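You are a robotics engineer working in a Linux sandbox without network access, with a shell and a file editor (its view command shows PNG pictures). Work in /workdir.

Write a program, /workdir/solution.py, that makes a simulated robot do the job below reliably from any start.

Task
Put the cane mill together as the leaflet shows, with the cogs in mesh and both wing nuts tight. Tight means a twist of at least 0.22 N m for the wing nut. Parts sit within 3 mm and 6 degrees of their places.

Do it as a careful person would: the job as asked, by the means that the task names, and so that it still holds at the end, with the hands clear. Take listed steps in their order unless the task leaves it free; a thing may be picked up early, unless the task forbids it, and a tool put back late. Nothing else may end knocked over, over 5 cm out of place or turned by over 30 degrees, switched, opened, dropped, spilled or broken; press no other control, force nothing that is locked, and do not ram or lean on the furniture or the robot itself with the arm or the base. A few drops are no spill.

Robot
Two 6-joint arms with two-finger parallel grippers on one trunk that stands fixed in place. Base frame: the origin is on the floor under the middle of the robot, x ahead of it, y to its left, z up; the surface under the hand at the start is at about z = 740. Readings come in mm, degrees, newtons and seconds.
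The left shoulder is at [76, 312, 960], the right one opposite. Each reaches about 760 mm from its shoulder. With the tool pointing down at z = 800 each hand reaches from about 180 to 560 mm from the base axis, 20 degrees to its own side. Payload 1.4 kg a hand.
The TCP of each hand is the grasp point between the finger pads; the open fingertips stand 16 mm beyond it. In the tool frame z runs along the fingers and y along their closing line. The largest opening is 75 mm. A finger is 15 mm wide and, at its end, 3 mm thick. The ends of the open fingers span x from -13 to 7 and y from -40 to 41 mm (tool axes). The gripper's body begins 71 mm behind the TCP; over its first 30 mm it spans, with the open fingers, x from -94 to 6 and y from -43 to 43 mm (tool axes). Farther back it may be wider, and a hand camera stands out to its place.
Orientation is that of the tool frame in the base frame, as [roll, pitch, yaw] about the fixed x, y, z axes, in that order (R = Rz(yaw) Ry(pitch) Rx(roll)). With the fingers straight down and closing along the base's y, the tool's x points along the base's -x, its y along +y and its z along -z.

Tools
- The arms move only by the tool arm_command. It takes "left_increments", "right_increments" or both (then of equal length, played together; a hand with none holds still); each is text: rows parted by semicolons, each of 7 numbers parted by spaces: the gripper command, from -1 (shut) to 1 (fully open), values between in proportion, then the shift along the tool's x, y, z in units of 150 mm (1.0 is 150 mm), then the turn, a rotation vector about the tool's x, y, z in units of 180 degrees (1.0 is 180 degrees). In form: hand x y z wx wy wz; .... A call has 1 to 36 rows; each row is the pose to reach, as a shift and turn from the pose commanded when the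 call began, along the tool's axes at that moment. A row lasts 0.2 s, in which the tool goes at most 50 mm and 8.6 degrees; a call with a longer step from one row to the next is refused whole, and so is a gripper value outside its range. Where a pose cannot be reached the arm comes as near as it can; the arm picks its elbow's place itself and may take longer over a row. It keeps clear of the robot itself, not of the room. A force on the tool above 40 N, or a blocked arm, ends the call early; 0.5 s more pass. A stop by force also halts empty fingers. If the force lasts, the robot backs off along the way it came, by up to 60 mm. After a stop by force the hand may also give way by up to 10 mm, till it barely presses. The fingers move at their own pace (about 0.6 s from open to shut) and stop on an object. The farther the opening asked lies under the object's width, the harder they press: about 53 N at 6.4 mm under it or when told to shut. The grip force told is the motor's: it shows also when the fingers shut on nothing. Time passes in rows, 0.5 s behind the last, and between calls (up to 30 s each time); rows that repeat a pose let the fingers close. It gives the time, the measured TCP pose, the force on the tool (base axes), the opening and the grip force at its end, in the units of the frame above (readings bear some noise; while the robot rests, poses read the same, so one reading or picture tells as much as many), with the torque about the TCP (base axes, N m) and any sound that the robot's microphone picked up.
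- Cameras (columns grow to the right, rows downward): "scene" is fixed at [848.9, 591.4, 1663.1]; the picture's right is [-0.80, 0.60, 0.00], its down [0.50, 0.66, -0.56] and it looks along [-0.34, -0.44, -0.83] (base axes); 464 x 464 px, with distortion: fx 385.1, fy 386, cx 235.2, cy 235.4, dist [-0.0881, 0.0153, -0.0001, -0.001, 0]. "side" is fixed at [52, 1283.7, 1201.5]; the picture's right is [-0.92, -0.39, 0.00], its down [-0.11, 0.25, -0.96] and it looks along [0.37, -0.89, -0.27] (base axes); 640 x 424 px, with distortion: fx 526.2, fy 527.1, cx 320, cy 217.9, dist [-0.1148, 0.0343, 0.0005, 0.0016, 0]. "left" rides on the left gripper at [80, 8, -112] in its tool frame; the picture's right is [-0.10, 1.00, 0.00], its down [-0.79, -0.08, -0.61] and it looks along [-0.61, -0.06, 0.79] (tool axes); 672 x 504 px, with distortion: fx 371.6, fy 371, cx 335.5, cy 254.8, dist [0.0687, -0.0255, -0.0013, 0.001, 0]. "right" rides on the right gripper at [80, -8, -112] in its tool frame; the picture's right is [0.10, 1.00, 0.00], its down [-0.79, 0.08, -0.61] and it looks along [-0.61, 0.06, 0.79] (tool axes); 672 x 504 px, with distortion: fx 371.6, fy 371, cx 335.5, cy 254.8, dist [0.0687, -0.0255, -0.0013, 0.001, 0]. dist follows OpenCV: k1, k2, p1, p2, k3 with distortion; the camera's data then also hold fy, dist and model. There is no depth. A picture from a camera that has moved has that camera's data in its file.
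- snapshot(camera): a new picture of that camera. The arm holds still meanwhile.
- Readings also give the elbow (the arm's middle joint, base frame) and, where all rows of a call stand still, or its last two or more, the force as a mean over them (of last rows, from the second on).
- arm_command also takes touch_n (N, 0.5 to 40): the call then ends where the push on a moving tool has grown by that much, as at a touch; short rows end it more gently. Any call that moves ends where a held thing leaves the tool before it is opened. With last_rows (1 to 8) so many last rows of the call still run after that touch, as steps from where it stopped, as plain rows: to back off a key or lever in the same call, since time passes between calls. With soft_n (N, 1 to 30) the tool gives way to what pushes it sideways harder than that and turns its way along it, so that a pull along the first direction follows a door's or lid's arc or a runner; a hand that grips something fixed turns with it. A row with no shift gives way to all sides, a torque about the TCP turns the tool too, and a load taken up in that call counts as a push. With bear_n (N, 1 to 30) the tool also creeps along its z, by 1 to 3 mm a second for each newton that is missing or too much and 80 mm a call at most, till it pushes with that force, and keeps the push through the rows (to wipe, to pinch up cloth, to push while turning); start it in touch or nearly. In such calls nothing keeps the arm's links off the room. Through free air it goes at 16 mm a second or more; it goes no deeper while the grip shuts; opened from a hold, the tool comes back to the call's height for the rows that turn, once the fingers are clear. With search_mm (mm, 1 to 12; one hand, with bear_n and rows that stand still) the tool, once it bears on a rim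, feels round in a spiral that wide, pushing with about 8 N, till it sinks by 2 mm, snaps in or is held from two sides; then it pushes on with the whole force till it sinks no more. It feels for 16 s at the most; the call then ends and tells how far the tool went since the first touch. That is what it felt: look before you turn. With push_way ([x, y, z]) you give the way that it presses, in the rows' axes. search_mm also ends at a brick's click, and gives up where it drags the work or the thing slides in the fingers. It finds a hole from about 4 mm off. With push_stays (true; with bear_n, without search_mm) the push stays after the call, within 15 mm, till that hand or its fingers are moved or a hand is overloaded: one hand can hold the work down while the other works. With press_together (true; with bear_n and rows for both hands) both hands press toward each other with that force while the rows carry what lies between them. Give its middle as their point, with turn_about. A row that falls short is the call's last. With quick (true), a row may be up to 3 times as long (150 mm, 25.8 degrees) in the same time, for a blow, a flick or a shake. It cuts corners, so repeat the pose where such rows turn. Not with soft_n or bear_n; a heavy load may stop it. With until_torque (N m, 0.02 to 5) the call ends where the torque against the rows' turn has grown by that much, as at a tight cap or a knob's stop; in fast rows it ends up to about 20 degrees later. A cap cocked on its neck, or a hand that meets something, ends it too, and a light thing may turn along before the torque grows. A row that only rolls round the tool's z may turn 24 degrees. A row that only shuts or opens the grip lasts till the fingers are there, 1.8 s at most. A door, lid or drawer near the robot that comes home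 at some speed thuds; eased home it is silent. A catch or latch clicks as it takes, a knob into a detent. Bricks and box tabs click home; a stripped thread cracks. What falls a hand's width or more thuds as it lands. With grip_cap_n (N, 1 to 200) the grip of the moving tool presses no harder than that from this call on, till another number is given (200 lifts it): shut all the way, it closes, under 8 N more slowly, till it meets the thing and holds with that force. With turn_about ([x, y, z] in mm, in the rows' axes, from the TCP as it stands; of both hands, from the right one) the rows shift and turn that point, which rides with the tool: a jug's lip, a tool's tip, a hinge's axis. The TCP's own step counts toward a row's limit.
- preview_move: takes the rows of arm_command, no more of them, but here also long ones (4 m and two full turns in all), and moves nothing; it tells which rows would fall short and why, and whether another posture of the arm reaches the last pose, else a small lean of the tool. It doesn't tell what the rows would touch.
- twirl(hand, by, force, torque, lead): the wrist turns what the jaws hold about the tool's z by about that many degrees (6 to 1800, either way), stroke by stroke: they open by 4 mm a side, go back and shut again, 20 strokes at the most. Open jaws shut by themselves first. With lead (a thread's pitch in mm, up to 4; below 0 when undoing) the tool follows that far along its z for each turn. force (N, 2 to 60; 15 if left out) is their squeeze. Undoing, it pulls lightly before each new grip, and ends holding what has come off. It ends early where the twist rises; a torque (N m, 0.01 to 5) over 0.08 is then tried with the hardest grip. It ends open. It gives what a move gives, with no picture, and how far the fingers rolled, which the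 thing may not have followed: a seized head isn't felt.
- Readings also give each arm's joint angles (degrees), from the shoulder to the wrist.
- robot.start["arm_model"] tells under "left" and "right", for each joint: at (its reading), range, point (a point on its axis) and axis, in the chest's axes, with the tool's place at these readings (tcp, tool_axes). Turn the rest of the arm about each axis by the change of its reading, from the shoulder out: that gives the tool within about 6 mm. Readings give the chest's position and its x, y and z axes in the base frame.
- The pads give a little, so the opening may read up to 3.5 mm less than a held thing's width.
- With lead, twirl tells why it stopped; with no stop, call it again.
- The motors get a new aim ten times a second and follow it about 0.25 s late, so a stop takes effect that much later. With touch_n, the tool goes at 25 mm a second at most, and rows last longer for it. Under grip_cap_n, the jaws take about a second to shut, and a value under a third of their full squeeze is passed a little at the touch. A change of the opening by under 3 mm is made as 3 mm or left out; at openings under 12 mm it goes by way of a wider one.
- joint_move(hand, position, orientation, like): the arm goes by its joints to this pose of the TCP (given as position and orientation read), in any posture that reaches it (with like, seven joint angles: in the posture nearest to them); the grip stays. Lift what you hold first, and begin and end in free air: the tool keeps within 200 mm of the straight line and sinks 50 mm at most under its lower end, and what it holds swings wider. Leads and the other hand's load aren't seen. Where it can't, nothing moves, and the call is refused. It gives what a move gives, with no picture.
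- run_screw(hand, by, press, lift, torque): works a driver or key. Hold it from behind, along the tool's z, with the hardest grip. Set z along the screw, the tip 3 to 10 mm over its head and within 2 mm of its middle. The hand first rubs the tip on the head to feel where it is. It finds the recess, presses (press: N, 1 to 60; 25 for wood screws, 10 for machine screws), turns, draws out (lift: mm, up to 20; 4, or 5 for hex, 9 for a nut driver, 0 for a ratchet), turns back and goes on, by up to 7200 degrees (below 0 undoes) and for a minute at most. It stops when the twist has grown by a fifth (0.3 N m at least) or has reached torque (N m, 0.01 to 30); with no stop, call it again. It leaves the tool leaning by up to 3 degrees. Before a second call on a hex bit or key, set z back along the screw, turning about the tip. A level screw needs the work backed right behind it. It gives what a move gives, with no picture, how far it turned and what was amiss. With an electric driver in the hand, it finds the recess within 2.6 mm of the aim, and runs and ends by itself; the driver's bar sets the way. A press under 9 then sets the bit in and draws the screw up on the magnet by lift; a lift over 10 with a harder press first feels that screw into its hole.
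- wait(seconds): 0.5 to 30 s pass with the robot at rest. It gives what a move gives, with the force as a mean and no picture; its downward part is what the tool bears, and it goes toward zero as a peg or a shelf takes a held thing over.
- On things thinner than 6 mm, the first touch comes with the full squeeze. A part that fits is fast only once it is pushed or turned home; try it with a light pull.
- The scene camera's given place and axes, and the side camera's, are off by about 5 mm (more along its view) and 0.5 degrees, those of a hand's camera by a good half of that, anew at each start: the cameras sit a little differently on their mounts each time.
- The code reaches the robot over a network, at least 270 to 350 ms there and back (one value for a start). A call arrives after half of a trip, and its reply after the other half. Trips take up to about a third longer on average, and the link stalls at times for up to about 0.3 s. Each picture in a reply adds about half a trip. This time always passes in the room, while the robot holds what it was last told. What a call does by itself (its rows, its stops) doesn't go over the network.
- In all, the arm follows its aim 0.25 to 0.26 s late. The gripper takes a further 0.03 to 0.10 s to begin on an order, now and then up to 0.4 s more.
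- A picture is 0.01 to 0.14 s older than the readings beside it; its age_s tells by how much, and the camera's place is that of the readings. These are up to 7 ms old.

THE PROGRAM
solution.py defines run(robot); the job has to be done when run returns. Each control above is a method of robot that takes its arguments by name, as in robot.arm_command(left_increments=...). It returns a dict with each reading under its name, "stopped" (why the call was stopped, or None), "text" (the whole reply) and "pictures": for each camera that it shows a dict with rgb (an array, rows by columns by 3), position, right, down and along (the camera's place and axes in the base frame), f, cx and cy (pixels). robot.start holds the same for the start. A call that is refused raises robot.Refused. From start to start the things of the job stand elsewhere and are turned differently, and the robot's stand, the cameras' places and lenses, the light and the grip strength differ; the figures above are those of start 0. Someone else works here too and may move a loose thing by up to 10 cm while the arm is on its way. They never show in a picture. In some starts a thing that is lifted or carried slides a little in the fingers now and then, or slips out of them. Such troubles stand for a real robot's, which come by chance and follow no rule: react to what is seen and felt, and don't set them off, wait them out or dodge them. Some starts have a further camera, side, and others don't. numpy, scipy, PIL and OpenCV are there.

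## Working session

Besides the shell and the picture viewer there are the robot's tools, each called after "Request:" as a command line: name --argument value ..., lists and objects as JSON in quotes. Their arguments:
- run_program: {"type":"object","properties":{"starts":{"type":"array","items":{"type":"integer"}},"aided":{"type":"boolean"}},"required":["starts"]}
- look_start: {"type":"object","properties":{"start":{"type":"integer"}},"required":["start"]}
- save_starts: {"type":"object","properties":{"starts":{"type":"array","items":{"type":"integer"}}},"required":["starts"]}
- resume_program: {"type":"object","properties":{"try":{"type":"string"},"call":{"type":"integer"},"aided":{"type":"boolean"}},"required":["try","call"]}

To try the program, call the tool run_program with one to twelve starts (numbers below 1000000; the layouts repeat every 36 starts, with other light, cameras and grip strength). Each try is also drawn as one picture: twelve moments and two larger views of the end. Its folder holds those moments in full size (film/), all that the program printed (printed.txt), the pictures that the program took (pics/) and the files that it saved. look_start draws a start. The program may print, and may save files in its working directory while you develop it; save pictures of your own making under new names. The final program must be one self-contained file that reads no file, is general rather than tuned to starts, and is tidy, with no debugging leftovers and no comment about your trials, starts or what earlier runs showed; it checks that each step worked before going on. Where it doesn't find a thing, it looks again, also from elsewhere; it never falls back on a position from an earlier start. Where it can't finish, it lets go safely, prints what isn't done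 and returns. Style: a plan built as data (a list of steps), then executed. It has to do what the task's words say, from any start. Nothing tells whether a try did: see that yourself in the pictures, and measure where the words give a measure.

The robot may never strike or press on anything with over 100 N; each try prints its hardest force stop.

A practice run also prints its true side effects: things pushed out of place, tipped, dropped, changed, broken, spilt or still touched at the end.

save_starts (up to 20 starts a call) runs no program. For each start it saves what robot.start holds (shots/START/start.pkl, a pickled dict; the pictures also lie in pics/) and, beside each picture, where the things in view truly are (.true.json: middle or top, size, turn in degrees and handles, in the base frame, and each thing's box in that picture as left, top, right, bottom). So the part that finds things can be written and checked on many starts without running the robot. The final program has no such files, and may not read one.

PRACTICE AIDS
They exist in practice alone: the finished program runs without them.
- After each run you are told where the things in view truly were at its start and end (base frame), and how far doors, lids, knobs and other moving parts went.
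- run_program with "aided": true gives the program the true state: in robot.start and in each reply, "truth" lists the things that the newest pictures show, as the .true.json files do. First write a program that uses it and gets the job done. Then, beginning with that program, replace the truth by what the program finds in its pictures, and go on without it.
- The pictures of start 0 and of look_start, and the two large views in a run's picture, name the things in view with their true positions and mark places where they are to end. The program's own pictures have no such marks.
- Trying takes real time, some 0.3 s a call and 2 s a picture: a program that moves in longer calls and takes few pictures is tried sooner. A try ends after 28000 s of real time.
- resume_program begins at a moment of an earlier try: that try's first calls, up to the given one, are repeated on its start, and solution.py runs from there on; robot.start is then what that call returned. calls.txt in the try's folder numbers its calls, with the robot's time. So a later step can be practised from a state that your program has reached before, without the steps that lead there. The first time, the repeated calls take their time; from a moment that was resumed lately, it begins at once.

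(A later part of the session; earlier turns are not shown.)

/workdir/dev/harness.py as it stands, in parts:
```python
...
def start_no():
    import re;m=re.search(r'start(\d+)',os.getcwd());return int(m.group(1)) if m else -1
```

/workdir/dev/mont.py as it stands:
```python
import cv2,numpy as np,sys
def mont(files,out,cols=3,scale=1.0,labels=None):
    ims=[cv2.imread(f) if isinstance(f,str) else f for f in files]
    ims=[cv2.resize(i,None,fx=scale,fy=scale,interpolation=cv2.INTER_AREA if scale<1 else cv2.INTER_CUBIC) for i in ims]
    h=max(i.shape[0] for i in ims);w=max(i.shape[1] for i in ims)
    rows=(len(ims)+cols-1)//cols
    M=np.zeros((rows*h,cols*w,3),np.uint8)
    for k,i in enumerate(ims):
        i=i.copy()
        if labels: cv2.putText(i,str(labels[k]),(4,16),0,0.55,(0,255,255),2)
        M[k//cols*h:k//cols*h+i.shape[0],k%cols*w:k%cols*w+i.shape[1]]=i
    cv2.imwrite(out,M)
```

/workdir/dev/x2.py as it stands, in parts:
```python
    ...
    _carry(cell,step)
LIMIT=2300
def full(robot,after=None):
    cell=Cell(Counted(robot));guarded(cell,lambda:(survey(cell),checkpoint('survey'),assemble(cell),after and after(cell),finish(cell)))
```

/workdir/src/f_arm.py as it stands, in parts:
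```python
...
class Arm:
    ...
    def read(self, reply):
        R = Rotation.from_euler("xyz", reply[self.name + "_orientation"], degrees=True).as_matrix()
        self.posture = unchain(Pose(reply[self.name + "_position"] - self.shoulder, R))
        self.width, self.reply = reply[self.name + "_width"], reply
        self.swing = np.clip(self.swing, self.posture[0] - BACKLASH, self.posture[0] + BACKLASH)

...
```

```bash
cd /workdir; cat src/i_survey.py src/g_find.py src/e_fit.py
```

```text
# -------------------------------------------------------------------------- the first survey

def rough_bed(views):
    """The bed's pose, from the green that the views show at the height of its top."""
    spacing = 3.0
    xs, ys = np.arange(200, 900, spacing), np.arange(-450, 450, spacing)
    grid = np.stack([*np.meshgrid(xs, ys, indexing="ij"), np.full((len(xs), len(ys)), TABLE + BED_HEIGHT)], -1)
    votes = np.zeros(grid.shape[:2], np.float32)
    for view in views:
        seen = view.shows(grid.reshape(-1, 3)).reshape(votes.shape)
        votes += seen * (sample(view.likeness("bed"), view.project(grid)[0]) - 0.4)
    patch = np.stack(np.meshgrid(*[np.arange(-60, 61) * spacing] * 2, [-1.0], indexing="ij"), -1).reshape(-1, 3)
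    found = []
    for yaw in np.arange(-140, -39, 2.0):
        gaps = MODELS["bed"].gaps(patch @ rot_z(yaw)).reshape(121, 121)
        stencil = (1.0 * (gaps < 0) - 0.5 * ((gaps > 6) & (gaps < 24))).astype(np.float32)
        match = cv2.filter2D(votes, -1, stencil / (gaps < 0).sum(), borderType=cv2.BORDER_CONSTANT)
        found.append((match.max(), *grid[np.unravel_index(match.argmax(), match.shape)], yaw))
    score, *place = max(found)
    return upright(*place), score


def sight_bed(view):
    """The bed's pose in the camera's frame and how exactly the view tells it, or None."""
    rough = rough_bed([view])[0]
    for along in (0, -25, -50, -75, 25, 50):
        bed = Thing("bed", rough @ upright(along, 0, 0))
        scope = np.c_[loose(14, 14, 0, 5, 5, 4), np.r_[0.06 * (bed.pose.p - view.pose.p), 0, 0, 0]]
        search([view], bed, [], scope, (10, 10, 6, 6, 4, 4))
        fit([view], [bed], [], {bed: loose(6, 6, 6, 3, 3, 2)}, (5, 4, 4, 3, 3, 2))
        told = fit([view], [bed], [], {bed: loose(6, 6, 6, 3, 3, 2)}, (3, 2, 1.5, 1, 1, 1))[bed]
        support, count = edge_support([view], bed, [])
        if support > 0.7 and count > 100:
            return view.pose.inv() @ bed.pose, told
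    return None


def calibrate(arms, sightings, bed):
    """Finds both arms' errors and the bed's pose from sightings (arm, posture, seen pose, told)."""
    size = len(USUAL_ERRORS)

    def unpack(amounts):
        errors = {arm: USUAL_ERRORS + ERROR_SIZES * amounts[k * size:][:size] for k, arm in enumerate(arms)}
        return errors, bed.nudged(loose(30, 30, 0, 0, 0, 5) @ amounts[-3:])

    weights = []
    for arm, posture, _, told in sightings:
        places, axes, _ = chain(posture)
        play = np.vstack([np.radians(lever_rates(places + arm.shoulder, axes, bed.p)), axes.T]) * PLAY
        doubt = 4 * np.linalg.inv(told + 1e-3 * np.eye(6)) + play @ play.T + np.diag([0.1] * 3 + [0.002] * 3)
        weights.append(np.linalg.inv(np.linalg.cholesky(doubt)))

    def misses(amounts):
        errors, pose = unpack(amounts)
        found = [weight @ (arm.tool_at(posture, errors[arm]) @ arm.mount @ seen).minus(pose)
                 for (arm, posture, seen, _), weight in zip(sightings, weights)]
        return np.concatenate([miss / (1 + (miss / 3) ** 2) ** 0.25 for miss in found] + [amounts])

    best = least_squares(misses, np.zeros(len(arms) * size + 3), ftol=1e-4)
    errors, pose = unpack(best.x)
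    for arm in arms:
        arm.errors = errors[arm]
    return pose


def get_bearings(cell):
    """Finds the bed and, by looking at it from several sides, the errors of both arms."""
    unknown = Model(box((280, 900), (-650, 650), (0, 155)), box((680, 950), (-350, 450), (0, 290)))
    cell.things = [Thing("unknown", Pose((0, 0, TABLE)), unknown)]
    for arm in cell.arms.values():
        arm.find_mount(View(arm.first_picture))
        if arm.tool.p[2] < TABLE + 200:
            arm.travel([arm.posture + (0, -12, 0, 12, 0, 0)])
        cell.park(arm)
    pose, score = rough_bed([View(picture) for picture in cell.robot.start["pictures"].values()])
    if score < 0.3:
        pose = upright(500, 0, TABLE + BED_HEIGHT, -90)
    sightings, views = [], []
    for arm in cell.arms.values():
        count = 0
        for distance, pitch, swing, aside in ((360, 5, 15, 0), (260, 25, -20, 0), (270, 12, 50, 0), (380, 10, 0, 90),
                                              (380, 10, 0, -90), (300, 20, 20, 0), (300, 0, -10, 0)):
            view = cell.face(arm, pose((aside, -30, 0)), distance, pitch, swing * arm.side)
            views.append((arm, view, arm.stand))
            sighting = sight_bed(view)
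            if sighting:
                sightings.append((arm, arm.stand, *sighting))
                pose = calibrate(list(cell.arms.values()), sightings, pose)
                count += 1
            if count == 3:
                break
        else:
            raise Trouble("the bed is not to be seen")
        for ahead, aside, pitch in ((700, 330, 22), (600, 370, 12), (500, 300, 4), (400, 380, -5), (340, 300, -10)):
            views.append((arm, cell.face(arm, vec(ahead, aside * arm.side, TABLE), 360, pitch), arm.stand))
        cell.park(arm)
    for arm, view, posture in views:
        view.pose = arm.tool_at(posture) @ arm.mount
    cell.bed = Thing("bed", pose)
    cell.things = [cell.bed]
    return [view for _, view, _ in views]


# What lies on the table, in the order in which it is looked for: kind, number, height of its foot.
STOCK = (("side roller", 3, 6), ("post", 2, 0), ("beam", 1, 0), ("guide", 1, 0), ("crank", 1, 0), ("grip", 1, 0),
         ("strainer", 1, 0), ("bush", 6, 0), ("wing nut", 2, 0))


def sort_rollers(cell, views):
    """Tells the drive roller by the longer end of its shaft, and finds the rack under the rollers."""
    rollers, end = cell.loose("side roller"), Model(Round(5.5, 118, 145, weights=(0, 1, 0)))

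    def length(roller):
        supports = []
        for view in sorted(views, key=lambda view: -visibility(view, Thing("end", roller.pose, end), cell.things))[:3]:
            thing = Thing("side roller", roller.pose)
            pin_down(view, thing, [other for other in cell.things if other is not roller], 6, 15)
            thing = Thing("end", thing.pose, end)
            fit([view], [thing], [], {thing: loose(1, 1, 0, 0, 0, 0)}, (2, 1.5, 1))
            supports.append(edge_support([view], thing, [])[0])
        return np.mean(supports)

    drive = max(rollers, key=length)
    drive.kind, drive.model = "drive roller", MODELS["drive roller"]
    places = np.array([roller.pose.p[:2] for roller in rollers])
    along = np.linalg.svd(places - places.mean(0))[2][0]
    cell.things.append(Thing("rack", upright(*places.mean(0), TABLE, np.degrees(np.arctan2(*along[::-1])))))


def survey(cell):
    """Finds the bed and all the parts, looking from more places while any is missing."""
    views = get_bearings(cell)
    cell.things += [Thing("leaflet", pose) for pose in colour_peaks(views, "leaflet", Pose(), cell.things)[:1]]
    for kind, count, foot in STOCK:
        cell.things += detect(views, kind, upright(0, 0, foot), cell.things, count)
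        cell.missing += [Thing(kind, None) for _ in range(count - len(cell.loose(kind)))]
    find_missing(cell)
    sort_rollers(cell, views)


# ------------------------------------------------------------- looking for what has gone astray

def examine(cell, thing):
    """Looks at a thing from near and from two sides and finds how it lies; tells whether it is there at all."""
    middle, others = thing.pose(thing.model.middle), cell.besides(thing)
    views = [cell.face(cell.nearest(middle), middle, 170 + thing.model.radius, pitch, swing + cell.dice.uniform(-15, 15))
             for pitch, swing in ((5, -30), (25, 30))]
    starts, found = [thing.pose], []
    for stance in STANCES[thing.kind]:
        for spin in range(0, PERIODS.get(thing.kind, 30) if abs(stance.R[2, 2]) > 0.99 else 360, 30):
            pose = upright(0, 0, ground(others, middle[None])[0], spin) @ stance
            starts.append(pose.shifted((middle - pose(thing.model.middle)) * (1, 1, 0)))
    second = views[1].pose
    for start, askew in itertools.product(starts, (0, 1)):
        thing.pose, views[1].pose = start, second
        search(views, thing, others, loose(12, 12, 4 + 8 * askew, 12 * askew, 12 * askew, 15), (10, 6, 4, 2))
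        fit(views, [thing], others, {thing: loose(3, 3, 3, *[0.3 + 6 * askew] * 2, 6), views[1]: loose(2, 2, 2, 0, 0, 0)},
            (6, 4, 3, 2, 1.5, 1, 1))
        found.append((np.mean([confirmation(view, thing, others) for view in views]) - 0.06 * askew, thing.pose))
    support, thing.pose = max(found, key=lambda pair: pair[0])
    note("examined", thing.kind, support, thing.pose.p, thing.pose.tilt, *[(round(s, 2), round(p.tilt)) for s, p in sorted(found, key=lambda f: -f[0])[1:6]])
    return support > 0.36


def candidates(cell, lost):
    """Things that may be the lost one: at its last place, round about that, and then all over the table."""
    near, views, refuted = (lost.pose or cell.bed.pose).p[:2], [], []
    if lost.pose:
        yield Thing(lost.kind, lost.pose)
    spots = sorted(itertools.product((380, 640), (-430, -150, 150, 430)), key=lambda spot: norm(spot - near))
    for spot in [near, near, *spots]:
        point = vec(*spot, TABLE)
        views.append(cell.face(cell.nearest(point), point, 330, 10, cell.dice.uniform(-40, 40)))
        found = [thing for stance in STANCES[lost.kind]
                 for thing in detect(views[-2:], lost.kind, stance, cell.things + refuted, 1)]
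        note("sought", point, *[(thing.support, *thing.pose.p, thing.pose.tilt) for thing in found])
        for thing in sorted(found, key=lambda thing: -thing.support):
            if all(norm(thing.pose.p - other.pose.p) > 20 for other in refuted):
                refuted.append(Thing(thing.kind, thing.pose))
                yield thing


def find_missing(cell):
    """Finds each part that has gone astray or has not been seen yet."""
    while cell.missing:
        for thing in candidates(cell, cell.missing[0]):
            cell.things.append(thing)
            with contextlib.suppress(Trouble):
                if examine(cell, thing):
                    break
            cell.things.remove(thing)
        else:
            raise Trouble(f"the {cell.missing[0].kind} is nowhere to be seen")
        del cell.missing[0]


# ------------------------------------------------------------------------ finding the things

LONG = 55.0                     # a body of a greater radius shows its direction by its colour alone
DEPTHS = (0, -5, 5, -11, 11)    # how much farther from a hand's camera a thing may be than it is thought


def ground(scene, points):
    """The height of what a thing would rest on at each of these places."""
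    heights = np.full(len(points), TABLE)
    for thing in scene:
        if thing.kind in ("bed", "rack", "beam"):
            top = thing.pose(thing.model.body.corners)[:, 2].max()
            over = thing.model.body.gaps(thing.pose.inv()(points * (1, 1, 0) + (top - 5) * UP)) < 0
            heights[over] = np.maximum(heights[over], top)
    return heights


def colour_peaks(views, kind, stance, scene):
    """Poses in this stance, likeliest first, at which the views show the kind's colour and outline."""
    body = MODELS[kind].body
    middle = stance(body.middle)
    level, spacing = (middle[2], 3.0) if body.radius < 200 else (10.0, 6.0)
    grid = np.stack(np.meshgrid(np.arange(200, 960, spacing), np.arange(-700, 700, spacing), [level], indexing="ij"), -1)
    grid[..., 2] += ground(scene, grid.reshape(-1, 3)).reshape(grid.shape[:3])
    votes, counts = np.zeros((2, grid.size // 3), np.float32)
    for view in views:
        seen = view.shows(grid.reshape(-1, 3), scene)
        votes[seen] += sample(view.likeness(kind), view.project(grid.reshape(-1, 3)[seen])[0]) - 0.3
        counts += seen
    votes = (votes / (counts + 0.3)).reshape(grid.shape[:2])
    steps = np.arange(-int(body.radius / spacing) - 7, int(body.radius / spacing) + 8) * spacing
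    patch = np.stack(np.meshgrid(steps + middle[0], steps + middle[1], [level], indexing="ij"), -1).reshape(-1, 3)
    yaws = np.arange(0, 180, 4 if body.radius > 200 else 8 if body.radius > LONG else 180)
    turned, matches = [stance.turned_about(middle, rot_z(yaw)) for yaw in yaws], []
    for pose in turned:
        gaps = body.gaps(pose.inv()(patch)).reshape(len(steps), -1)
        inside, round_about = gaps < 1, (gaps > 7) & (gaps < 20)
        stencil = inside / inside.sum() - 0.4 * round_about / round_about.sum()
        matches.append(cv2.filter2D(votes, -1, stencil, borderType=cv2.BORDER_CONSTANT))
    best, which = np.max(matches, 0), np.argmax(matches, 0)
    peaks = np.argwhere((best > 0.08) & (best == cv2.dilate(best, np.ones((7, 7), np.uint8))))
    return [turned[which[i, j]].shifted(grid[i, j, 0] - (*middle[:2], level))
            for i, j in sorted(peaks, key=lambda peak: -best[tuple(peak)])]


def confirmation(view, thing, scene):
    """How well the view confirms the thing by its edges, less what it lacks of its colour."""
    support, count = edge_support([view], thing, scene)
    points = thing.pose(visible_faces(view, thing, scene))
    colour = sample(view.likeness(thing.kind), view.project(points)[0]).sum() / (len(points) + 1) if len(points) else 0.0
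    return support * min(1.0, count / 25) + 0.4 * min(0.0, colour - 0.6)


def pin_down(view, thing, scene, shift, swing, depths=(0,)):
    """Fits a resting thing that is within so many mm and degrees; returns how well the view confirms it.

    It may also be farther from the camera, by about one of the depths.
    """
    pixels = shift * view.focal[0] / norm(thing.pose(thing.model.middle) - view.pose.p)
    blurs = [blur for blur in (10, 6, 4, 2) if blur < max(0.4 * pixels, 5)]
    start, middle, count, tries = thing.pose, thing.pose(thing.model.body.middle), int(swing / 16) + 1, []
    for spin in swing * (2 * spread(count) - 1):
        thing.pose = start.turned_about(middle, rot_z(spin))
        tries.append((search([view], thing, scene, loose(shift, shift, 0, 0, 0, swing / count), blurs), thing.pose))
    best, sight, tries = max(tries, key=lambda found: found[0])[1], middle - view.pose.p, []
    for farther in depths:
        thing.pose = best.shifted(farther * sight / norm(sight))
        fit([view], [thing], scene, {thing: loose(3, 3, 1.5 + 0.2 * max(depths), 0.3, 0.3, 0.3 * swing / count)},
            (3, 2, 2, 1.5, 1, 1))
        tries.append((confirmation(view, thing, scene) - 0.002 * abs(farther), thing.pose))
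    support, thing.pose = max(tries, key=lambda found: found[0])
    return support


def detect(views, kind, stance, scene, count):
    """Up to so many things of this kind that rest in this stance and are not in the scene yet."""
    found, body = [], MODELS[kind].body
    period = PERIODS.get(kind, 0) if abs(stance.R[2, 2]) > 0.99 else 360
    spins = (0, 180) if body.radius > LONG and period == 360 else (0,)
    for pose in colour_peaks(views, kind, stance, scene)[:2 * count + 4]:
        others, middle = scene + found, pose(body.middle)
        if any(other.model.gaps(other.pose.inv()([middle]))[0] < 5 for other in others):
            continue
        ranked = sorted(views, key=lambda view: -visibility(view, Thing(kind, pose), others))[:1 + len(spins)]
        tries = [[Thing(kind, pose.turned_about(middle, rot_z(spin))) for _ in ranked] for spin in spins]
        for things in tries:
            for view, thing in zip(ranked, things):
                thing.support = pin_down(view, thing, others, min(4 + body.radius / 3, 20),
                                         12 if body.radius > LONG else period / 2)
        things = max(tries, key=lambda things: sum(thing.support for thing in things))
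        best = max(things, key=lambda thing: thing.support - 0.12 * things.index(thing))
        if best.support > 0.33:
            found.append(best)
        if sum(thing.support > 0.55 for thing in found) == count:
            break
    return sorted(found, key=lambda thing: -thing.support)[:count]


def visibility(view, thing, scene):
    """How well the view shows the thing: all of it matters more than nearness."""
    share = len(visible_faces(view, thing, scene)) / len(thing.model.paint)
    return share ** 3 * view.frames(thing.pose(thing.model.corners)).mean() ** 2 / norm(thing.pose.p - view.pose.p) ** 2


# ----------------------------------------------------------------------------------- fitting

def loose(*sigmas, axes=np.eye(3)):
    """The spread of a pose: how far it may shift along, and turn about, each of the axes."""
    return (np.kron(np.eye(2), axes) * sigmas)[:, np.flatnonzero(sigmas)]


def fit(views, things, scene, spreads, reaches, rider=None):
    """Moves the views and things that have a spread until the things' edges meet the pictures'.

    The rider is a thing in the hand of the first view: it moves along with that.
    Returns how much the pictures told about each of them, as an information matrix of its step.
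    """
    starts = {owner: owner.pose for owner in spreads}
    columns = {owner: slice(6 * k, 6 * k + 6) for k, owner in enumerate(spreads)}
    basis = block_diag(*spreads.values())
    if rider:
        shifts, turns = np.split(basis[columns[views[0]]], 2)
        swings = np.cross(np.radians(turns), rider.pose.p - views[0].pose.p, axis=0)
        basis[columns[rider]] += np.vstack([shifts + swings, turns])
    amounts, edges = np.zeros(basis.shape[1]), {}
    for count, reach in enumerate(reaches):
        told, pull = np.zeros((len(basis), len(basis))), np.zeros(len(basis))
        for view, thing in itertools.product(views, things):
            if count % 3 == 0:
                edges[view, thing] = visible_edges(view, thing, scene)
            points, tangents, weights = edges[view, thing]
            if len(points) < 4:
                continue
            points = thing.pose(points)
            _, normals, offsets, trust = match_edges(view, points, tangents @ thing.pose.R.T, reach)
            slopes, rates = edge_slopes(view, points, normals), np.zeros((len(points), len(basis)))
            for owner, sense in ((thing, 1), (view, -1)):
                if owner in spreads:
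                    rates[:, columns[owner]] = sense * step_slopes(slopes, points, owner.pose.p)
            weights = weights * trust / (1 + (offsets / (0.6 * reach)) ** 2) ** 2 / 0.8 ** 2
            told += rates.T @ (rates * weights[:, None])
            pull += rates.T @ (weights * offsets)
        amounts += np.linalg.solve(basis.T @ told @ basis + np.eye(len(amounts)), basis.T @ pull - amounts)
        for owner in spreads:
            owner.pose = starts[owner].nudged((basis @ amounts)[columns[owner]])
    return {owner: told[part, part] for owner, part in columns.items()}


def edge_support(views, thing, scene):
    """The share of the thing's visible edges that the pictures confirm, and how many there are."""
    met = total = 0.0
    for view in views:
        points, tangents, weights = visible_edges(view, thing, scene)
        if len(points):
            _, _, offsets, trust = match_edges(view, thing.pose(points), tangents @ thing.pose.R.T, 1.0)
            met += weights @ (trust * np.exp(-0.5 * (offsets / 0.8) ** 2))
            total += weights.sum()
    return met / (total + 3), total


def stepped_pixels(view, thing, points, steps):
    """Where points of the thing come to lie in the picture after each of the small steps."""
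    points = thing.pose(points)
    pixels = view.project(points)[0]
    return [np.clip(pixels[:, k] + 0.5 + steps @ step_slopes(
        edge_slopes(view, points, np.eye(2)[[k] * len(points)]), points, thing.pose.p).T,
        0, view.size[k] - 1).astype(int) for k in (1, 0)]


def step_scores(views, thing, scene, steps, blur):
    """For each step of the thing, how well the pictures show its edges and its colour."""
    edges, colours, edge_count, colour_count = np.zeros(len(steps)), np.zeros(len(steps)), 3.0, 3.0
    for view in views:
        points, tangents, weights = visible_edges(view, thing, scene)
        if len(points) < 4:
            continue
        some = slice(None, None, len(points) // 120 + 1)
        points, tangents, weights = points[some], tangents[some], weights[some] * some.step
        normals = view.across(thing.pose(points), tangents @ thing.pose.R.T)[1]
        layers = np.round(np.arctan2(normals[:, 1], normals[:, 0]) * 6 / np.pi).astype(int) % 6
        edges += view.edge_maps(blur)[(layers, *stepped_pixels(view, thing, points, steps))] @ weights
        edge_count += weights.sum()
        points = visible_faces(view, thing, scene)
        if len(points):
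            colours += view.likeness(thing.kind)[tuple(stepped_pixels(view, thing, points, steps))].sum(1)
            colour_count += len(points)
    return edges / 255 / edge_count + 0.5 * colours / colour_count


def search(views, thing, scene, scope, blurs):
    """Tries many poses within the scope, more narrowly each round; returns the best score."""
    dice = np.random.default_rng(0)
    count = 60 * scope.shape[1] ** 2
    for blur in blurs:
        steps = np.vstack([np.zeros(6), dice.uniform(-1, 1, (count, scope.shape[1])) @ scope.T])
        scores = step_scores(views, thing, scene, steps * (blur / blurs[0]) ** 1.3, blur)
        thing.pose = thing.pose.nudged(steps[scores.argmax()] * (blur / blurs[0]) ** 1.3)
    return scores.max()
```

```bash
cd /workdir; cat > solution.py <<'E'
exec(open('/workdir/dev/lib.py').read());exec(open('/workdir/dev/harness.py').read());exec(open('/workdir/dev/x2.py').read())
def run(robot):
    full(robot,strip_test if start_no()==59 else None)
E
sed -i 's/^LIMIT=2300/LIMIT=2600/' dev/x2.py; rm -rf src_028; cp -r src src_028
```

```text
(no output)
```

Request:
run_program --starts '[49,66,59,2,8,15,21,28]'

```text
start 49: the program ran to its end; ended at 2853 s after 1178 calls; force stops 0; side effects: none; picture: runs/028_start49/film.png
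truly, at the start (base frame, mm): brass bush middle [376.0, 385.0, 749.0], turned -125.0 degrees; brass bush middle [565.0, 346.0, 749.0], turned -100.0 degrees; brass bush middle [658.0, 354.0, 749.0], turned -71.0 degrees; brass bush middle [470.0, 431.0, 749.0], turned -102.0 degrees; brass bush middle [504.0, 346.0, 749.0], turned -99.0 degrees; long drive roller middle [515.0, 240.0, 819.0], turned -112.0 degrees; side roller middle [434.0, 273.0, 803.0], turned -112.0 degrees; side roller middle [597.0, 207.0, 803.0], turned -112.0 degrees; mill post middle [401.0, 459.0, 781.0], turned -99.0 degrees; mill post middle [562.0, 465.0, 781.0], turned -93.0 degrees; green top beam middle [533.0, -151.0, 749.0], turned -5.0 degrees; cane guide middle [648.0, -287.0, 771.0], turned -109.0 degrees; juice strainer middle [509.0, -333.0, 752.0], turned -79.0 degrees; red crank middle [469.0, -262.0, 761.0], turned 6.0 degrees; crank grip middle [662.0, -395.0, 763.0], turned -69.0 degrees; wing nut middle [585.0, -249.0, 750.0], turned -81.0 degrees
truly, at the end (base frame, mm): brass bush middle [519.0, 40.0, 873.0], turned -155.0 degrees; brass bush middle [520.0, -12.0, 773.0], turned -118.0 degrees; brass bush middle [519.0, 93.0, 873.0], turned -100.0 degrees; brass bush middle [520.0, -11.0, 873.0], turned -87.0 degrees; brass bush middle [519.0, 92.0, 773.0], turned -142.0 degrees; brass bush middle [519.0, 40.0, 773.0], turned -140.0 degrees; long drive roller middle [519.0, 40.0, 840.0], turned -120.0 degrees; side roller middle [519.0, 92.0, 824.0], turned -134.0 degrees; side roller middle [520.0, -11.0, 824.0], turned -136.0 degrees; mill post middle [520.0, -72.0, 815.0], turned -88.0 degrees; mill post middle [519.0, 152.0, 815.0], turned -90.0 degrees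; green top beam middle [519.0, 41.0, 865.0], turned 90.0 degrees; cane guide middle [476.0, 14.0, 805.0], turned -90.0 degrees; juice strainer middle [465.0, 86.0, 776.0], turned -38.0 degrees; red crank middle [367.0, 41.0, 761.0], turned -90.0 degrees; crank grip middle [662.0, -395.0, 763.0], turned -69.0 degrees

start 66: the program ran to its end; ended at 2483 s after 1008 calls; force stops 0; side effects: none; picture: runs/028_start66/film.png
truly, at the start (base frame, mm): brass bush middle [497.0, 352.0, 749.0], turned -57.0 degrees; brass bush middle [578.0, 307.0, 749.0], turned -99.0 degrees; brass bush middle [552.0, 374.0, 749.0], turned -78.0 degrees; brass bush middle [410.0, 443.0, 749.0], turned -125.0 degrees; brass bush middle [625.0, 331.0, 749.0], turned -92.0 degrees; brass bush middle [673.0, 424.0, 749.0], turned -52.0 degrees; long drive roller middle [488.0, 235.0, 819.0], turned -90.0 degrees; side roller middle [400.0, 235.0, 803.0], turned -90.0 degrees; side roller middle [576.0, 235.0, 803.0], turned -90.0 degrees; mill post middle [524.0, 496.0, 781.0], turned -115.0 degrees; mill post middle [576.0, 426.0, 781.0], turned -90.0 degrees; green top beam middle [557.0, -154.0, 749.0], turned -7.0 degrees; cane guide middle [718.0, -244.0, 771.0], turned -80.0 degrees; juice strainer middle [498.0, -367.0, 752.0], turned -62.0 degrees; red crank middle [565.0, -266.0, 761.0], turned 1.0 degrees; crank grip middle [683.0, -368.0, 763.0], turned -57.0 degrees
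truly, at the end (base frame, mm): brass bush middle [520.0, 40.0, 773.0], turned -103.0 degrees; brass bush middle [519.0, 41.0, 873.0], turned -133.0 degrees; brass bush middle [519.0, -11.0, 873.0], turned -118.0 degrees; brass bush middle [520.0, 93.0, 773.0], turned -165.0 degrees; brass bush middle [519.0, -12.0, 773.0], turned -112.0 degrees; brass bush middle [520.0, 93.0, 873.0], turned -83.0 degrees; long drive roller middle [520.0, 40.0, 840.0], turned -89.0 degrees; side roller middle [520.0, 93.0, 824.0], turned -105.0 degrees; side roller middle [519.0, -11.0, 824.0], turned -105.0 degrees; mill post middle [521.0, -72.0, 815.0], turned -180.0 degrees; mill post middle [520.0, 153.0, 815.0], turned -90.0 degrees; green top beam middle [520.0, 41.0, 865.0], turned 90.0 degrees; cane guide middle [476.0, 14.0, 805.0], turned -91.0 degrees; juice strainer middle [466.0, 85.0, 776.0], turned -11.0 degrees; red crank middle [520.0, -18.0, 917.0], turned -89.0 degrees; crank grip middle [521.0, -79.0, 929.0], turned -32.0 degrees

start 59: the program ran to its end; ended at 2196 s after 935 calls; force stops 1, the hardest at 40 N; side effects: none; picture: runs/028_start59/film.png
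truly, at the start (base frame, mm): brass bush middle [408.0, 387.0, 749.0], turned -86.0 degrees; brass bush middle [490.0, 366.0, 749.0], turned -80.0 degrees; brass bush middle [692.0, 309.0, 749.0], turned -60.0 degrees; brass bush middle [398.0, 336.0, 749.0], turned -110.0 degrees; brass bush middle [424.0, 452.0, 749.0], turned -64.0 degrees; brass bush middle [689.0, 440.0, 749.0], turned -72.0 degrees; long drive roller middle [485.0, 240.0, 819.0], turned -72.0 degrees; side roller middle [401.0, 213.0, 803.0], turned -72.0 degrees; side roller middle [569.0, 268.0, 803.0], turned -72.0 degrees; mill post middle [497.0, 463.0, 781.0], turned -81.0 degrees; mill post middle [576.0, 485.0, 781.0], turned -65.0 degrees; green top beam middle [437.0, -145.0, 749.0], turned -7.0 degrees; cane guide middle [638.0, -237.0, 771.0], turned -74.0 degrees; juice strainer middle [573.0, -279.0, 752.0], turned -98.0 degrees; red crank middle [450.0, -248.0, 761.0], turned 3.0 degrees; crank grip middle [571.0, -412.0, 763.0], turned -119.0 degrees
truly, at the end (base frame, mm): brass bush middle [520.0, -12.0, 773.0], turned -117.0 degrees; brass bush middle [520.0, 40.0, 774.0], turned -121.0 degrees; brass bush middle [520.0, 40.0, 873.0], turned -94.0 degrees; brass bush middle [519.0, 92.0, 873.0], turned -80.0 degrees; brass bush middle [519.0, 92.0, 773.0], turned -105.0 degrees; brass bush middle [520.0, -12.0, 873.0], turned -110.0 degrees; long drive roller middle [520.0, 40.0, 841.0], turned -90.0 degrees; side roller middle [519.0, 93.0, 824.0], turned -76.0 degrees; side roller middle [519.0, -11.0, 824.0], turned -107.0 degrees; mill post middle [521.0, -72.0, 815.0], turned -90.0 degrees; mill post middle [520.0, 153.0, 815.0], turned -90.0 degrees; green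 top beam middle [520.0, 39.0, 865.0], turned 90.0 degrees; cane guide middle [476.0, 14.0, 805.0], turned -90.0 degrees; juice strainer middle [466.0, 86.0, 776.0], turned -59.0 degrees; red crank middle [520.0, -19.0, 917.0], turned -90.0 degrees; crank grip middle [519.0, -80.0, 928.0], turned -80.0 degrees

start 2: the program ran to its end; ended at 517 s after 203 calls; force stops 0; side effects: none; picture: runs/028_start2/film.png
truly, at the start (base frame, mm): brass bush middle [412.0, 325.0, 749.0], turned -62.0 degrees; brass bush middle [599.0, 292.0, 749.0], turned -82.0 degrees; brass bush middle [503.0, 325.0, 749.0], turned -119.0 degrees; brass bush middle [447.0, 408.0, 749.0], turned -97.0 degrees; brass bush middle [649.0, 369.0, 749.0], turned -60.0 degrees; brass bush middle [710.0, 300.0, 749.0], turned -51.0 degrees; long drive roller middle [520.0, 228.0, 819.0], turned -89.0 degrees; side roller middle [432.0, 227.0, 803.0], turned -89.0 degrees; side roller middle [608.0, 229.0, 803.0], turned -89.0 degrees; mill post middle [411.0, 485.0, 781.0], turned -108.0 degrees; mill post middle [562.0, 356.0, 781.0], turned -119.0 degrees; green top beam middle [506.0, -161.0, 749.0], turned 6.0 degrees; cane guide middle [719.0, -352.0, 771.0], turned -86.0 degrees; juice strainer middle [562.0, -351.0, 752.0], turned -95.0 degrees; red crank middle [576.0, -241.0, 761.0], turned 14.0 degrees; crank grip middle [460.0, -299.0, 763.0], turned -96.0 degrees
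truly, at the end (base frame, mm): brass bush middle [407.0, 324.0, 753.0], turned -97.0 degrees; brass bush middle [599.0, 292.0, 749.0], turned -82.0 degrees; brass bush middle [519.0, 40.0, 773.0], turned -161.0 degrees; brass bush middle [520.0, 92.0, 773.0], turned -132.0 degrees; brass bush middle [649.0, 369.0, 749.0], turned -60.0 degrees; brass bush middle [710.0, 300.0, 749.0], turned -51.0 degrees; long drive roller middle [520.0, 228.0, 819.0], turned -89.0 degrees; side roller middle [432.0, 227.0, 803.0], turned -89.0 degrees; side roller middle [608.0, 229.0, 803.0], turned -89.0 degrees; mill post middle [411.0, 485.0, 781.0], turned -108.0 degrees; mill post middle [562.0, 356.0, 781.0], turned -119.0 degrees; green top beam middle [506.0, -161.0, 749.0], turned 6.0 degrees; cane guide middle [719.0, -352.0, 771.0], turned -86.0 degrees; juice strainer middle [466.0, 86.0, 776.0], turned -43.0 degrees; red crank middle [576.0, -241.0, 761.0], turned 14.0 degrees; crank grip middle [460.0, -299.0, 763.0], turned -96.0 degrees

start 8: the program ran to its end; ended at 1086 s after 476 calls; force stops 0; side effects: none; picture: runs/028_start8/film.png
truly, at the start (base frame, mm): brass bush middle [465.0, 362.0, 749.0], turned -86.0 degrees; brass bush middle [573.0, 358.0, 749.0], turned -102.0 degrees; brass bush middle [710.0, 334.0, 749.0], turned -116.0 degrees; brass bush middle [393.0, 425.0, 749.0], turned -85.0 degrees; brass bush middle [530.0, 419.0, 749.0], turned -84.0 degrees; brass bush middle [679.0, 405.0, 749.0], turned -104.0 degrees; long drive roller middle [512.0, 281.0, 819.0], turned -95.0 degrees; side roller middle [424.0, 288.0, 803.0], turned -95.0 degrees; side roller middle [600.0, 273.0, 803.0], turned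 -95.0 degrees; mill post middle [471.0, 450.0, 781.0], turned -77.0 degrees; mill post middle [610.0, 425.0, 781.0], turned -110.0 degrees; green top beam middle [422.0, -160.0, 749.0], turned -9.0 degrees; cane guide middle [641.0, -328.0, 771.0], turned -84.0 degrees; juice strainer middle [540.0, -345.0, 752.0], turned -111.0 degrees; red crank middle [523.0, -262.0, 761.0], turned -5.0 degrees; crank grip middle [585.0, -435.0, 763.0], turned -90.0 degrees
truly, at the end (base frame, mm): brass bush middle [465.0, 362.0, 749.0], turned -86.0 degrees; brass bush middle [520.0, -12.0, 773.0], turned -125.0 degrees; brass bush middle [710.0, 334.0, 749.0], turned -116.0 degrees; brass bush middle [520.0, 92.0, 773.0], turned -155.0 degrees; brass bush middle [519.0, 40.0, 773.0], turned -127.0 degrees; brass bush middle [679.0, 405.0, 749.0], turned -104.0 degrees; long drive roller middle [512.0, 281.0, 819.0], turned -95.0 degrees; side roller middle [424.0, 288.0, 803.0], turned -95.0 degrees; side roller middle [600.0, 273.0, 803.0], turned -95.0 degrees; mill post middle [471.0, 450.0, 781.0], turned -77.0 degrees; mill post middle [610.0, 425.0, 781.0], turned -110.0 degrees; green top beam middle [422.0, -160.0, 749.0], turned -9.0 degrees; cane guide middle [641.0, -328.0, 771.0], turned -84.0 degrees; juice strainer middle [466.0, 85.0, 776.0], turned -62.0 degrees; red crank middle [523.0, -262.0, 761.0], turned -5.0 degrees; crank grip middle [585.0, -435.0, 763.0], turned -90.0 degrees

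start 15: the program ran to its end; ended at 2360 s after 1010 calls; force stops 0; side effects: none; picture: runs/028_start15/film.png
truly, at the start (base frame, mm): brass bush middle [418.0, 367.0, 749.0], turned -86.0 degrees; brass bush middle [532.0, 361.0, 749.0], turned -82.0 degrees; brass bush middle [609.0, 354.0, 749.0], turned -63.0 degrees; brass bush middle [481.0, 330.0, 749.0], turned -101.0 degrees; brass bush middle [504.0, 416.0, 749.0], turned -57.0 degrees; brass bush middle [648.0, 417.0, 749.0], turned -117.0 degrees; long drive roller middle [549.0, 259.0, 819.0], turned -85.0 degrees; side roller middle [461.0, 251.0, 803.0], turned -85.0 degrees; side roller middle [636.0, 266.0, 803.0], turned -85.0 degrees; mill post middle [529.0, 525.0, 781.0], turned -87.0 degrees; mill post middle [462.0, 484.0, 781.0], turned -77.0 degrees; green top beam middle [466.0, -164.0, 749.0], turned -10.0 degrees; cane guide middle [637.0, -383.0, 771.0], turned -69.0 degrees; juice strainer middle [646.0, -302.0, 752.0], turned -91.0 degrees; red crank middle [532.0, -251.0, 761.0], turned -2.0 degrees; crank grip middle [460.0, -366.0, 763.0], turned -67.0 degrees
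truly, at the end (base frame, mm): brass bush middle [520.0, 93.0, 773.0], turned -117.0 degrees; brass bush middle [520.0, 40.0, 774.0], turned -126.0 degrees; brass bush middle [520.0, 40.0, 873.0], turned -107.0 degrees; brass bush middle [520.0, -11.0, 873.0], turned -132.0 degrees; brass bush middle [520.0, -11.0, 773.0], turned -86.0 degrees; brass bush middle [520.0, 93.0, 873.0], turned -147.0 degrees; long drive roller middle [520.0, 41.0, 841.0], turned -90.0 degrees; side roller middle [520.0, -11.0, 824.0], turned -104.0 degrees; side roller middle [520.0, 93.0, 824.0], turned -108.0 degrees; mill post middle [521.0, 153.0, 815.0], turned -90.0 degrees; mill post middle [519.0, -71.0, 815.0], turned -90.0 degrees; green top beam middle [520.0, 41.0, 865.0], turned -90.0 degrees; cane guide middle [476.0, 14.0, 805.0], turned -90.0 degrees; juice strainer middle [465.0, 86.0, 776.0], turned -40.0 degrees; red crank middle [520.0, -18.0, 917.0], turned -90.0 degrees; crank grip middle [519.0, -80.0, 928.0], turned -27.0 degrees

start 21: the program ran to its end; ended at 2512 s after 1091 calls; force stops 0; side effects: none; picture: runs/028_start21/film.png
truly, at the start (base frame, mm): brass bush middle [457.0, 367.0, 749.0], turned -124.0 degrees; brass bush middle [566.0, 364.0, 749.0], turned -66.0 degrees; brass bush middle [665.0, 367.0, 749.0], turned -78.0 degrees; brass bush middle [398.0, 348.0, 749.0], turned -107.0 degrees; brass bush middle [542.0, 428.0, 749.0], turned -100.0 degrees; brass bush middle [651.0, 459.0, 749.0], turned -84.0 degrees; long drive roller middle [577.0, 280.0, 819.0], turned -87.0 degrees; side roller middle [489.0, 275.0, 803.0], turned -87.0 degrees; side roller middle [665.0, 285.0, 803.0], turned -87.0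 degrees; mill post middle [452.0, 505.0, 781.0], turned -91.0 degrees; mill post middle [556.0, 489.0, 781.0], turned -56.0 degrees; green top beam middle [469.0, -158.0, 749.0], turned 0.0 degrees; cane guide middle [671.0, -379.0, 771.0], turned -78.0 degrees; juice strainer middle [526.0, -353.0, 752.0], turned -84.0 degrees; red crank middle [583.0, -241.0, 761.0], turned -16.0 degrees; crank grip middle [581.0, -426.0, 763.0], turned -52.0 degrees
truly, at the end (base frame, mm): brass bush middle [520.0, 91.0, 773.0], turned -171.0 degrees; brass bush middle [519.0, -12.0, 773.0], turned -95.0 degrees; brass bush middle [520.0, 40.0, 873.0], turned -134.0 degrees; brass bush middle [520.0, 40.0, 774.0], turned -146.0 degrees; brass bush middle [520.0, -12.0, 873.0], turned -140.0 degrees; brass bush middle [519.0, 92.0, 873.0], turned -124.0 degrees; long drive roller middle [520.0, 40.0, 841.0], turned -90.0 degrees; side roller middle [519.0, -12.0, 824.0], turned -103.0 degrees; side roller middle [519.0, 92.0, 824.0], turned -132.0 degrees; mill post middle [520.0, 153.0, 815.0], turned -88.0 degrees; mill post middle [521.0, -72.0, 815.0], turned -89.0 degrees; green top beam middle [520.0, 40.0, 865.0], turned 90.0 degrees; cane guide middle [476.0, 14.0, 805.0], turned -91.0 degrees; juice strainer middle [465.0, 85.0, 776.0], turned -35.0 degrees; red crank middle [520.0, -19.0, 917.0], turned -90.0 degrees; crank grip middle [519.0, -81.0, 928.0], turned -12.0 degrees

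start 28: the program ran to its end; ended at 2500 s after 1063 calls; force stops 0; side effects: none; picture: runs/028_start28/film.png
truly, at the start (base frame, mm): brass bush middle [385.0, 271.0, 749.0], turned -107.0 degrees; brass bush middle [432.0, 349.0, 749.0], turned -63.0 degrees; brass bush middle [597.0, 369.0, 749.0], turned -97.0 degrees; brass bush middle [433.0, 437.0, 749.0], turned -111.0 degrees; brass bush middle [527.0, 435.0, 749.0], turned -53.0 degrees; brass bush middle [648.0, 450.0, 749.0], turned -112.0 degrees; long drive roller middle [570.0, 253.0, 819.0], turned -103.0 degrees; side roller middle [485.0, 273.0, 803.0], turned -103.0 degrees; side roller middle [656.0, 234.0, 803.0], turned -103.0 degrees; mill post middle [524.0, 360.0, 781.0], turned -77.0 degrees; mill post middle [607.0, 510.0, 781.0], turned -102.0 degrees; green top beam middle [571.0, -185.0, 749.0], turned 1.0 degrees; cane guide middle [637.0, -360.0, 771.0], turned -80.0 degrees; juice strainer middle [492.0, -349.0, 752.0], turned -84.0 degrees; red crank middle [501.0, -243.0, 761.0], turned -3.0 degrees; crank grip middle [513.0, -455.0, 763.0], turned -118.0 degrees
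truly, at the end (base frame, mm): brass bush middle [520.0, 39.0, 873.0], turned -136.0 degrees; brass bush middle [520.0, 40.0, 774.0], turned -104.0 degrees; brass bush middle [520.0, -11.0, 873.0], turned -136.0 degrees; brass bush middle [520.0, 92.0, 773.0], turned -154.0 degrees; brass bush middle [520.0, -11.0, 773.0], turned -84.0 degrees; brass bush middle [519.0, 93.0, 873.0], turned -130.0 degrees; long drive roller middle [520.0, 40.0, 841.0], turned -89.0 degrees; side roller middle [520.0, -11.0, 824.0], turned -138.0 degrees; side roller middle [519.0, 93.0, 824.0], turned -140.0 degrees; mill post middle [520.0, 153.0, 815.0], turned -90.0 degrees; mill post middle [519.0, -71.0, 815.0], turned -90.0 degrees; green top beam middle [520.0, 40.0, 865.0], turned 90.0 degrees; cane guide middle [476.0, 14.0, 805.0], turned -90.0 degrees; juice strainer middle [466.0, 86.0, 776.0], turned -35.0 degrees; red crank middle [520.0, -19.0, 917.0], turned -89.0 degrees; crank grip middle [520.0, -80.0, 928.0], turned -81.0 degrees
```

```bash
cd /workdir; for s in 49 66 59 2 8 15 21 28; do echo "== $s"; grep -v '^   ' runs/028_start$s/notes.txt | tail -30; done
```

```text
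== 49
right upper bush: the bush is not where it was
crank: the crank has slipped out of the fingers
crank: the crank does not go into its place
crank: the crank does not go into its place
crank: the crank does not go into its place
TROUBLE practice time is up 1178
real 6336 cpu 236 MB 377
== 66
beam: the beam has slipped out of the fingers
right wing nut: the wing nut is not to be seen in its place
left wing nut: the wing nut has slipped out of the fingers
left wing nut tight: the wing nut is not to be seen on its rod
crank: the crank is not to be seen in its place
real 4710 cpu 200 MB 370
== 59
right lower bush: the bush is not where it was
middle upper bush: the bush is not to be seen in its place
test over
real 4233 cpu 195 MB 367
== 2
strainer: the strainer is not where it was
middle lower bush: the bush has slipped out of the fingers
right lower bush: the bush has slipped out of the fingers
right lower bush: no hand can carry the bush to its place
right lower bush: no hand can carry the bush to its place
right lower bush: no hand can carry the bush to its place
right lower bush: no hand can carry the bush to its place
right lower bush: no hand can carry the bush to its place
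right lower bush: no hand can carry the bush to its place
TROUBLE the step 'right lower bush' keeps failing 203
real 873 cpu 190 MB 370
== 8
left lower bush: the bush does not go into its place
left lower bush: the bush does not go into its place
right post: no hand can carry the post to its place
right post: no hand can carry the post to its place
right post: no hand can carry the post to its place
right post: no hand can carry the post to its place
right post: no hand can carry the post to its place
right post: no hand can carry the post to its place
right post: no hand can carry the post to its place
TROUBLE the step 'right post' keeps failing 476
real 1855 cpu 131 MB 382
== 15
beam: the beam has slipped out of the fingers
crank: the crank is not to be seen in its place
real 4731 cpu 182 MB 363
== 21
middle upper bush: the bush is not to be seen in its place
left upper bush: the bush is not to be seen in its place
crank: the crank is not to be seen in its place
real 5109 cpu 203 MB 372
== 28
left post: the post is not to be seen in its place
right upper bush: the bush is not to be seen in its place
left upper bush: the bush is not to be seen in its place
real 4851 cpu 188 MB 377
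```

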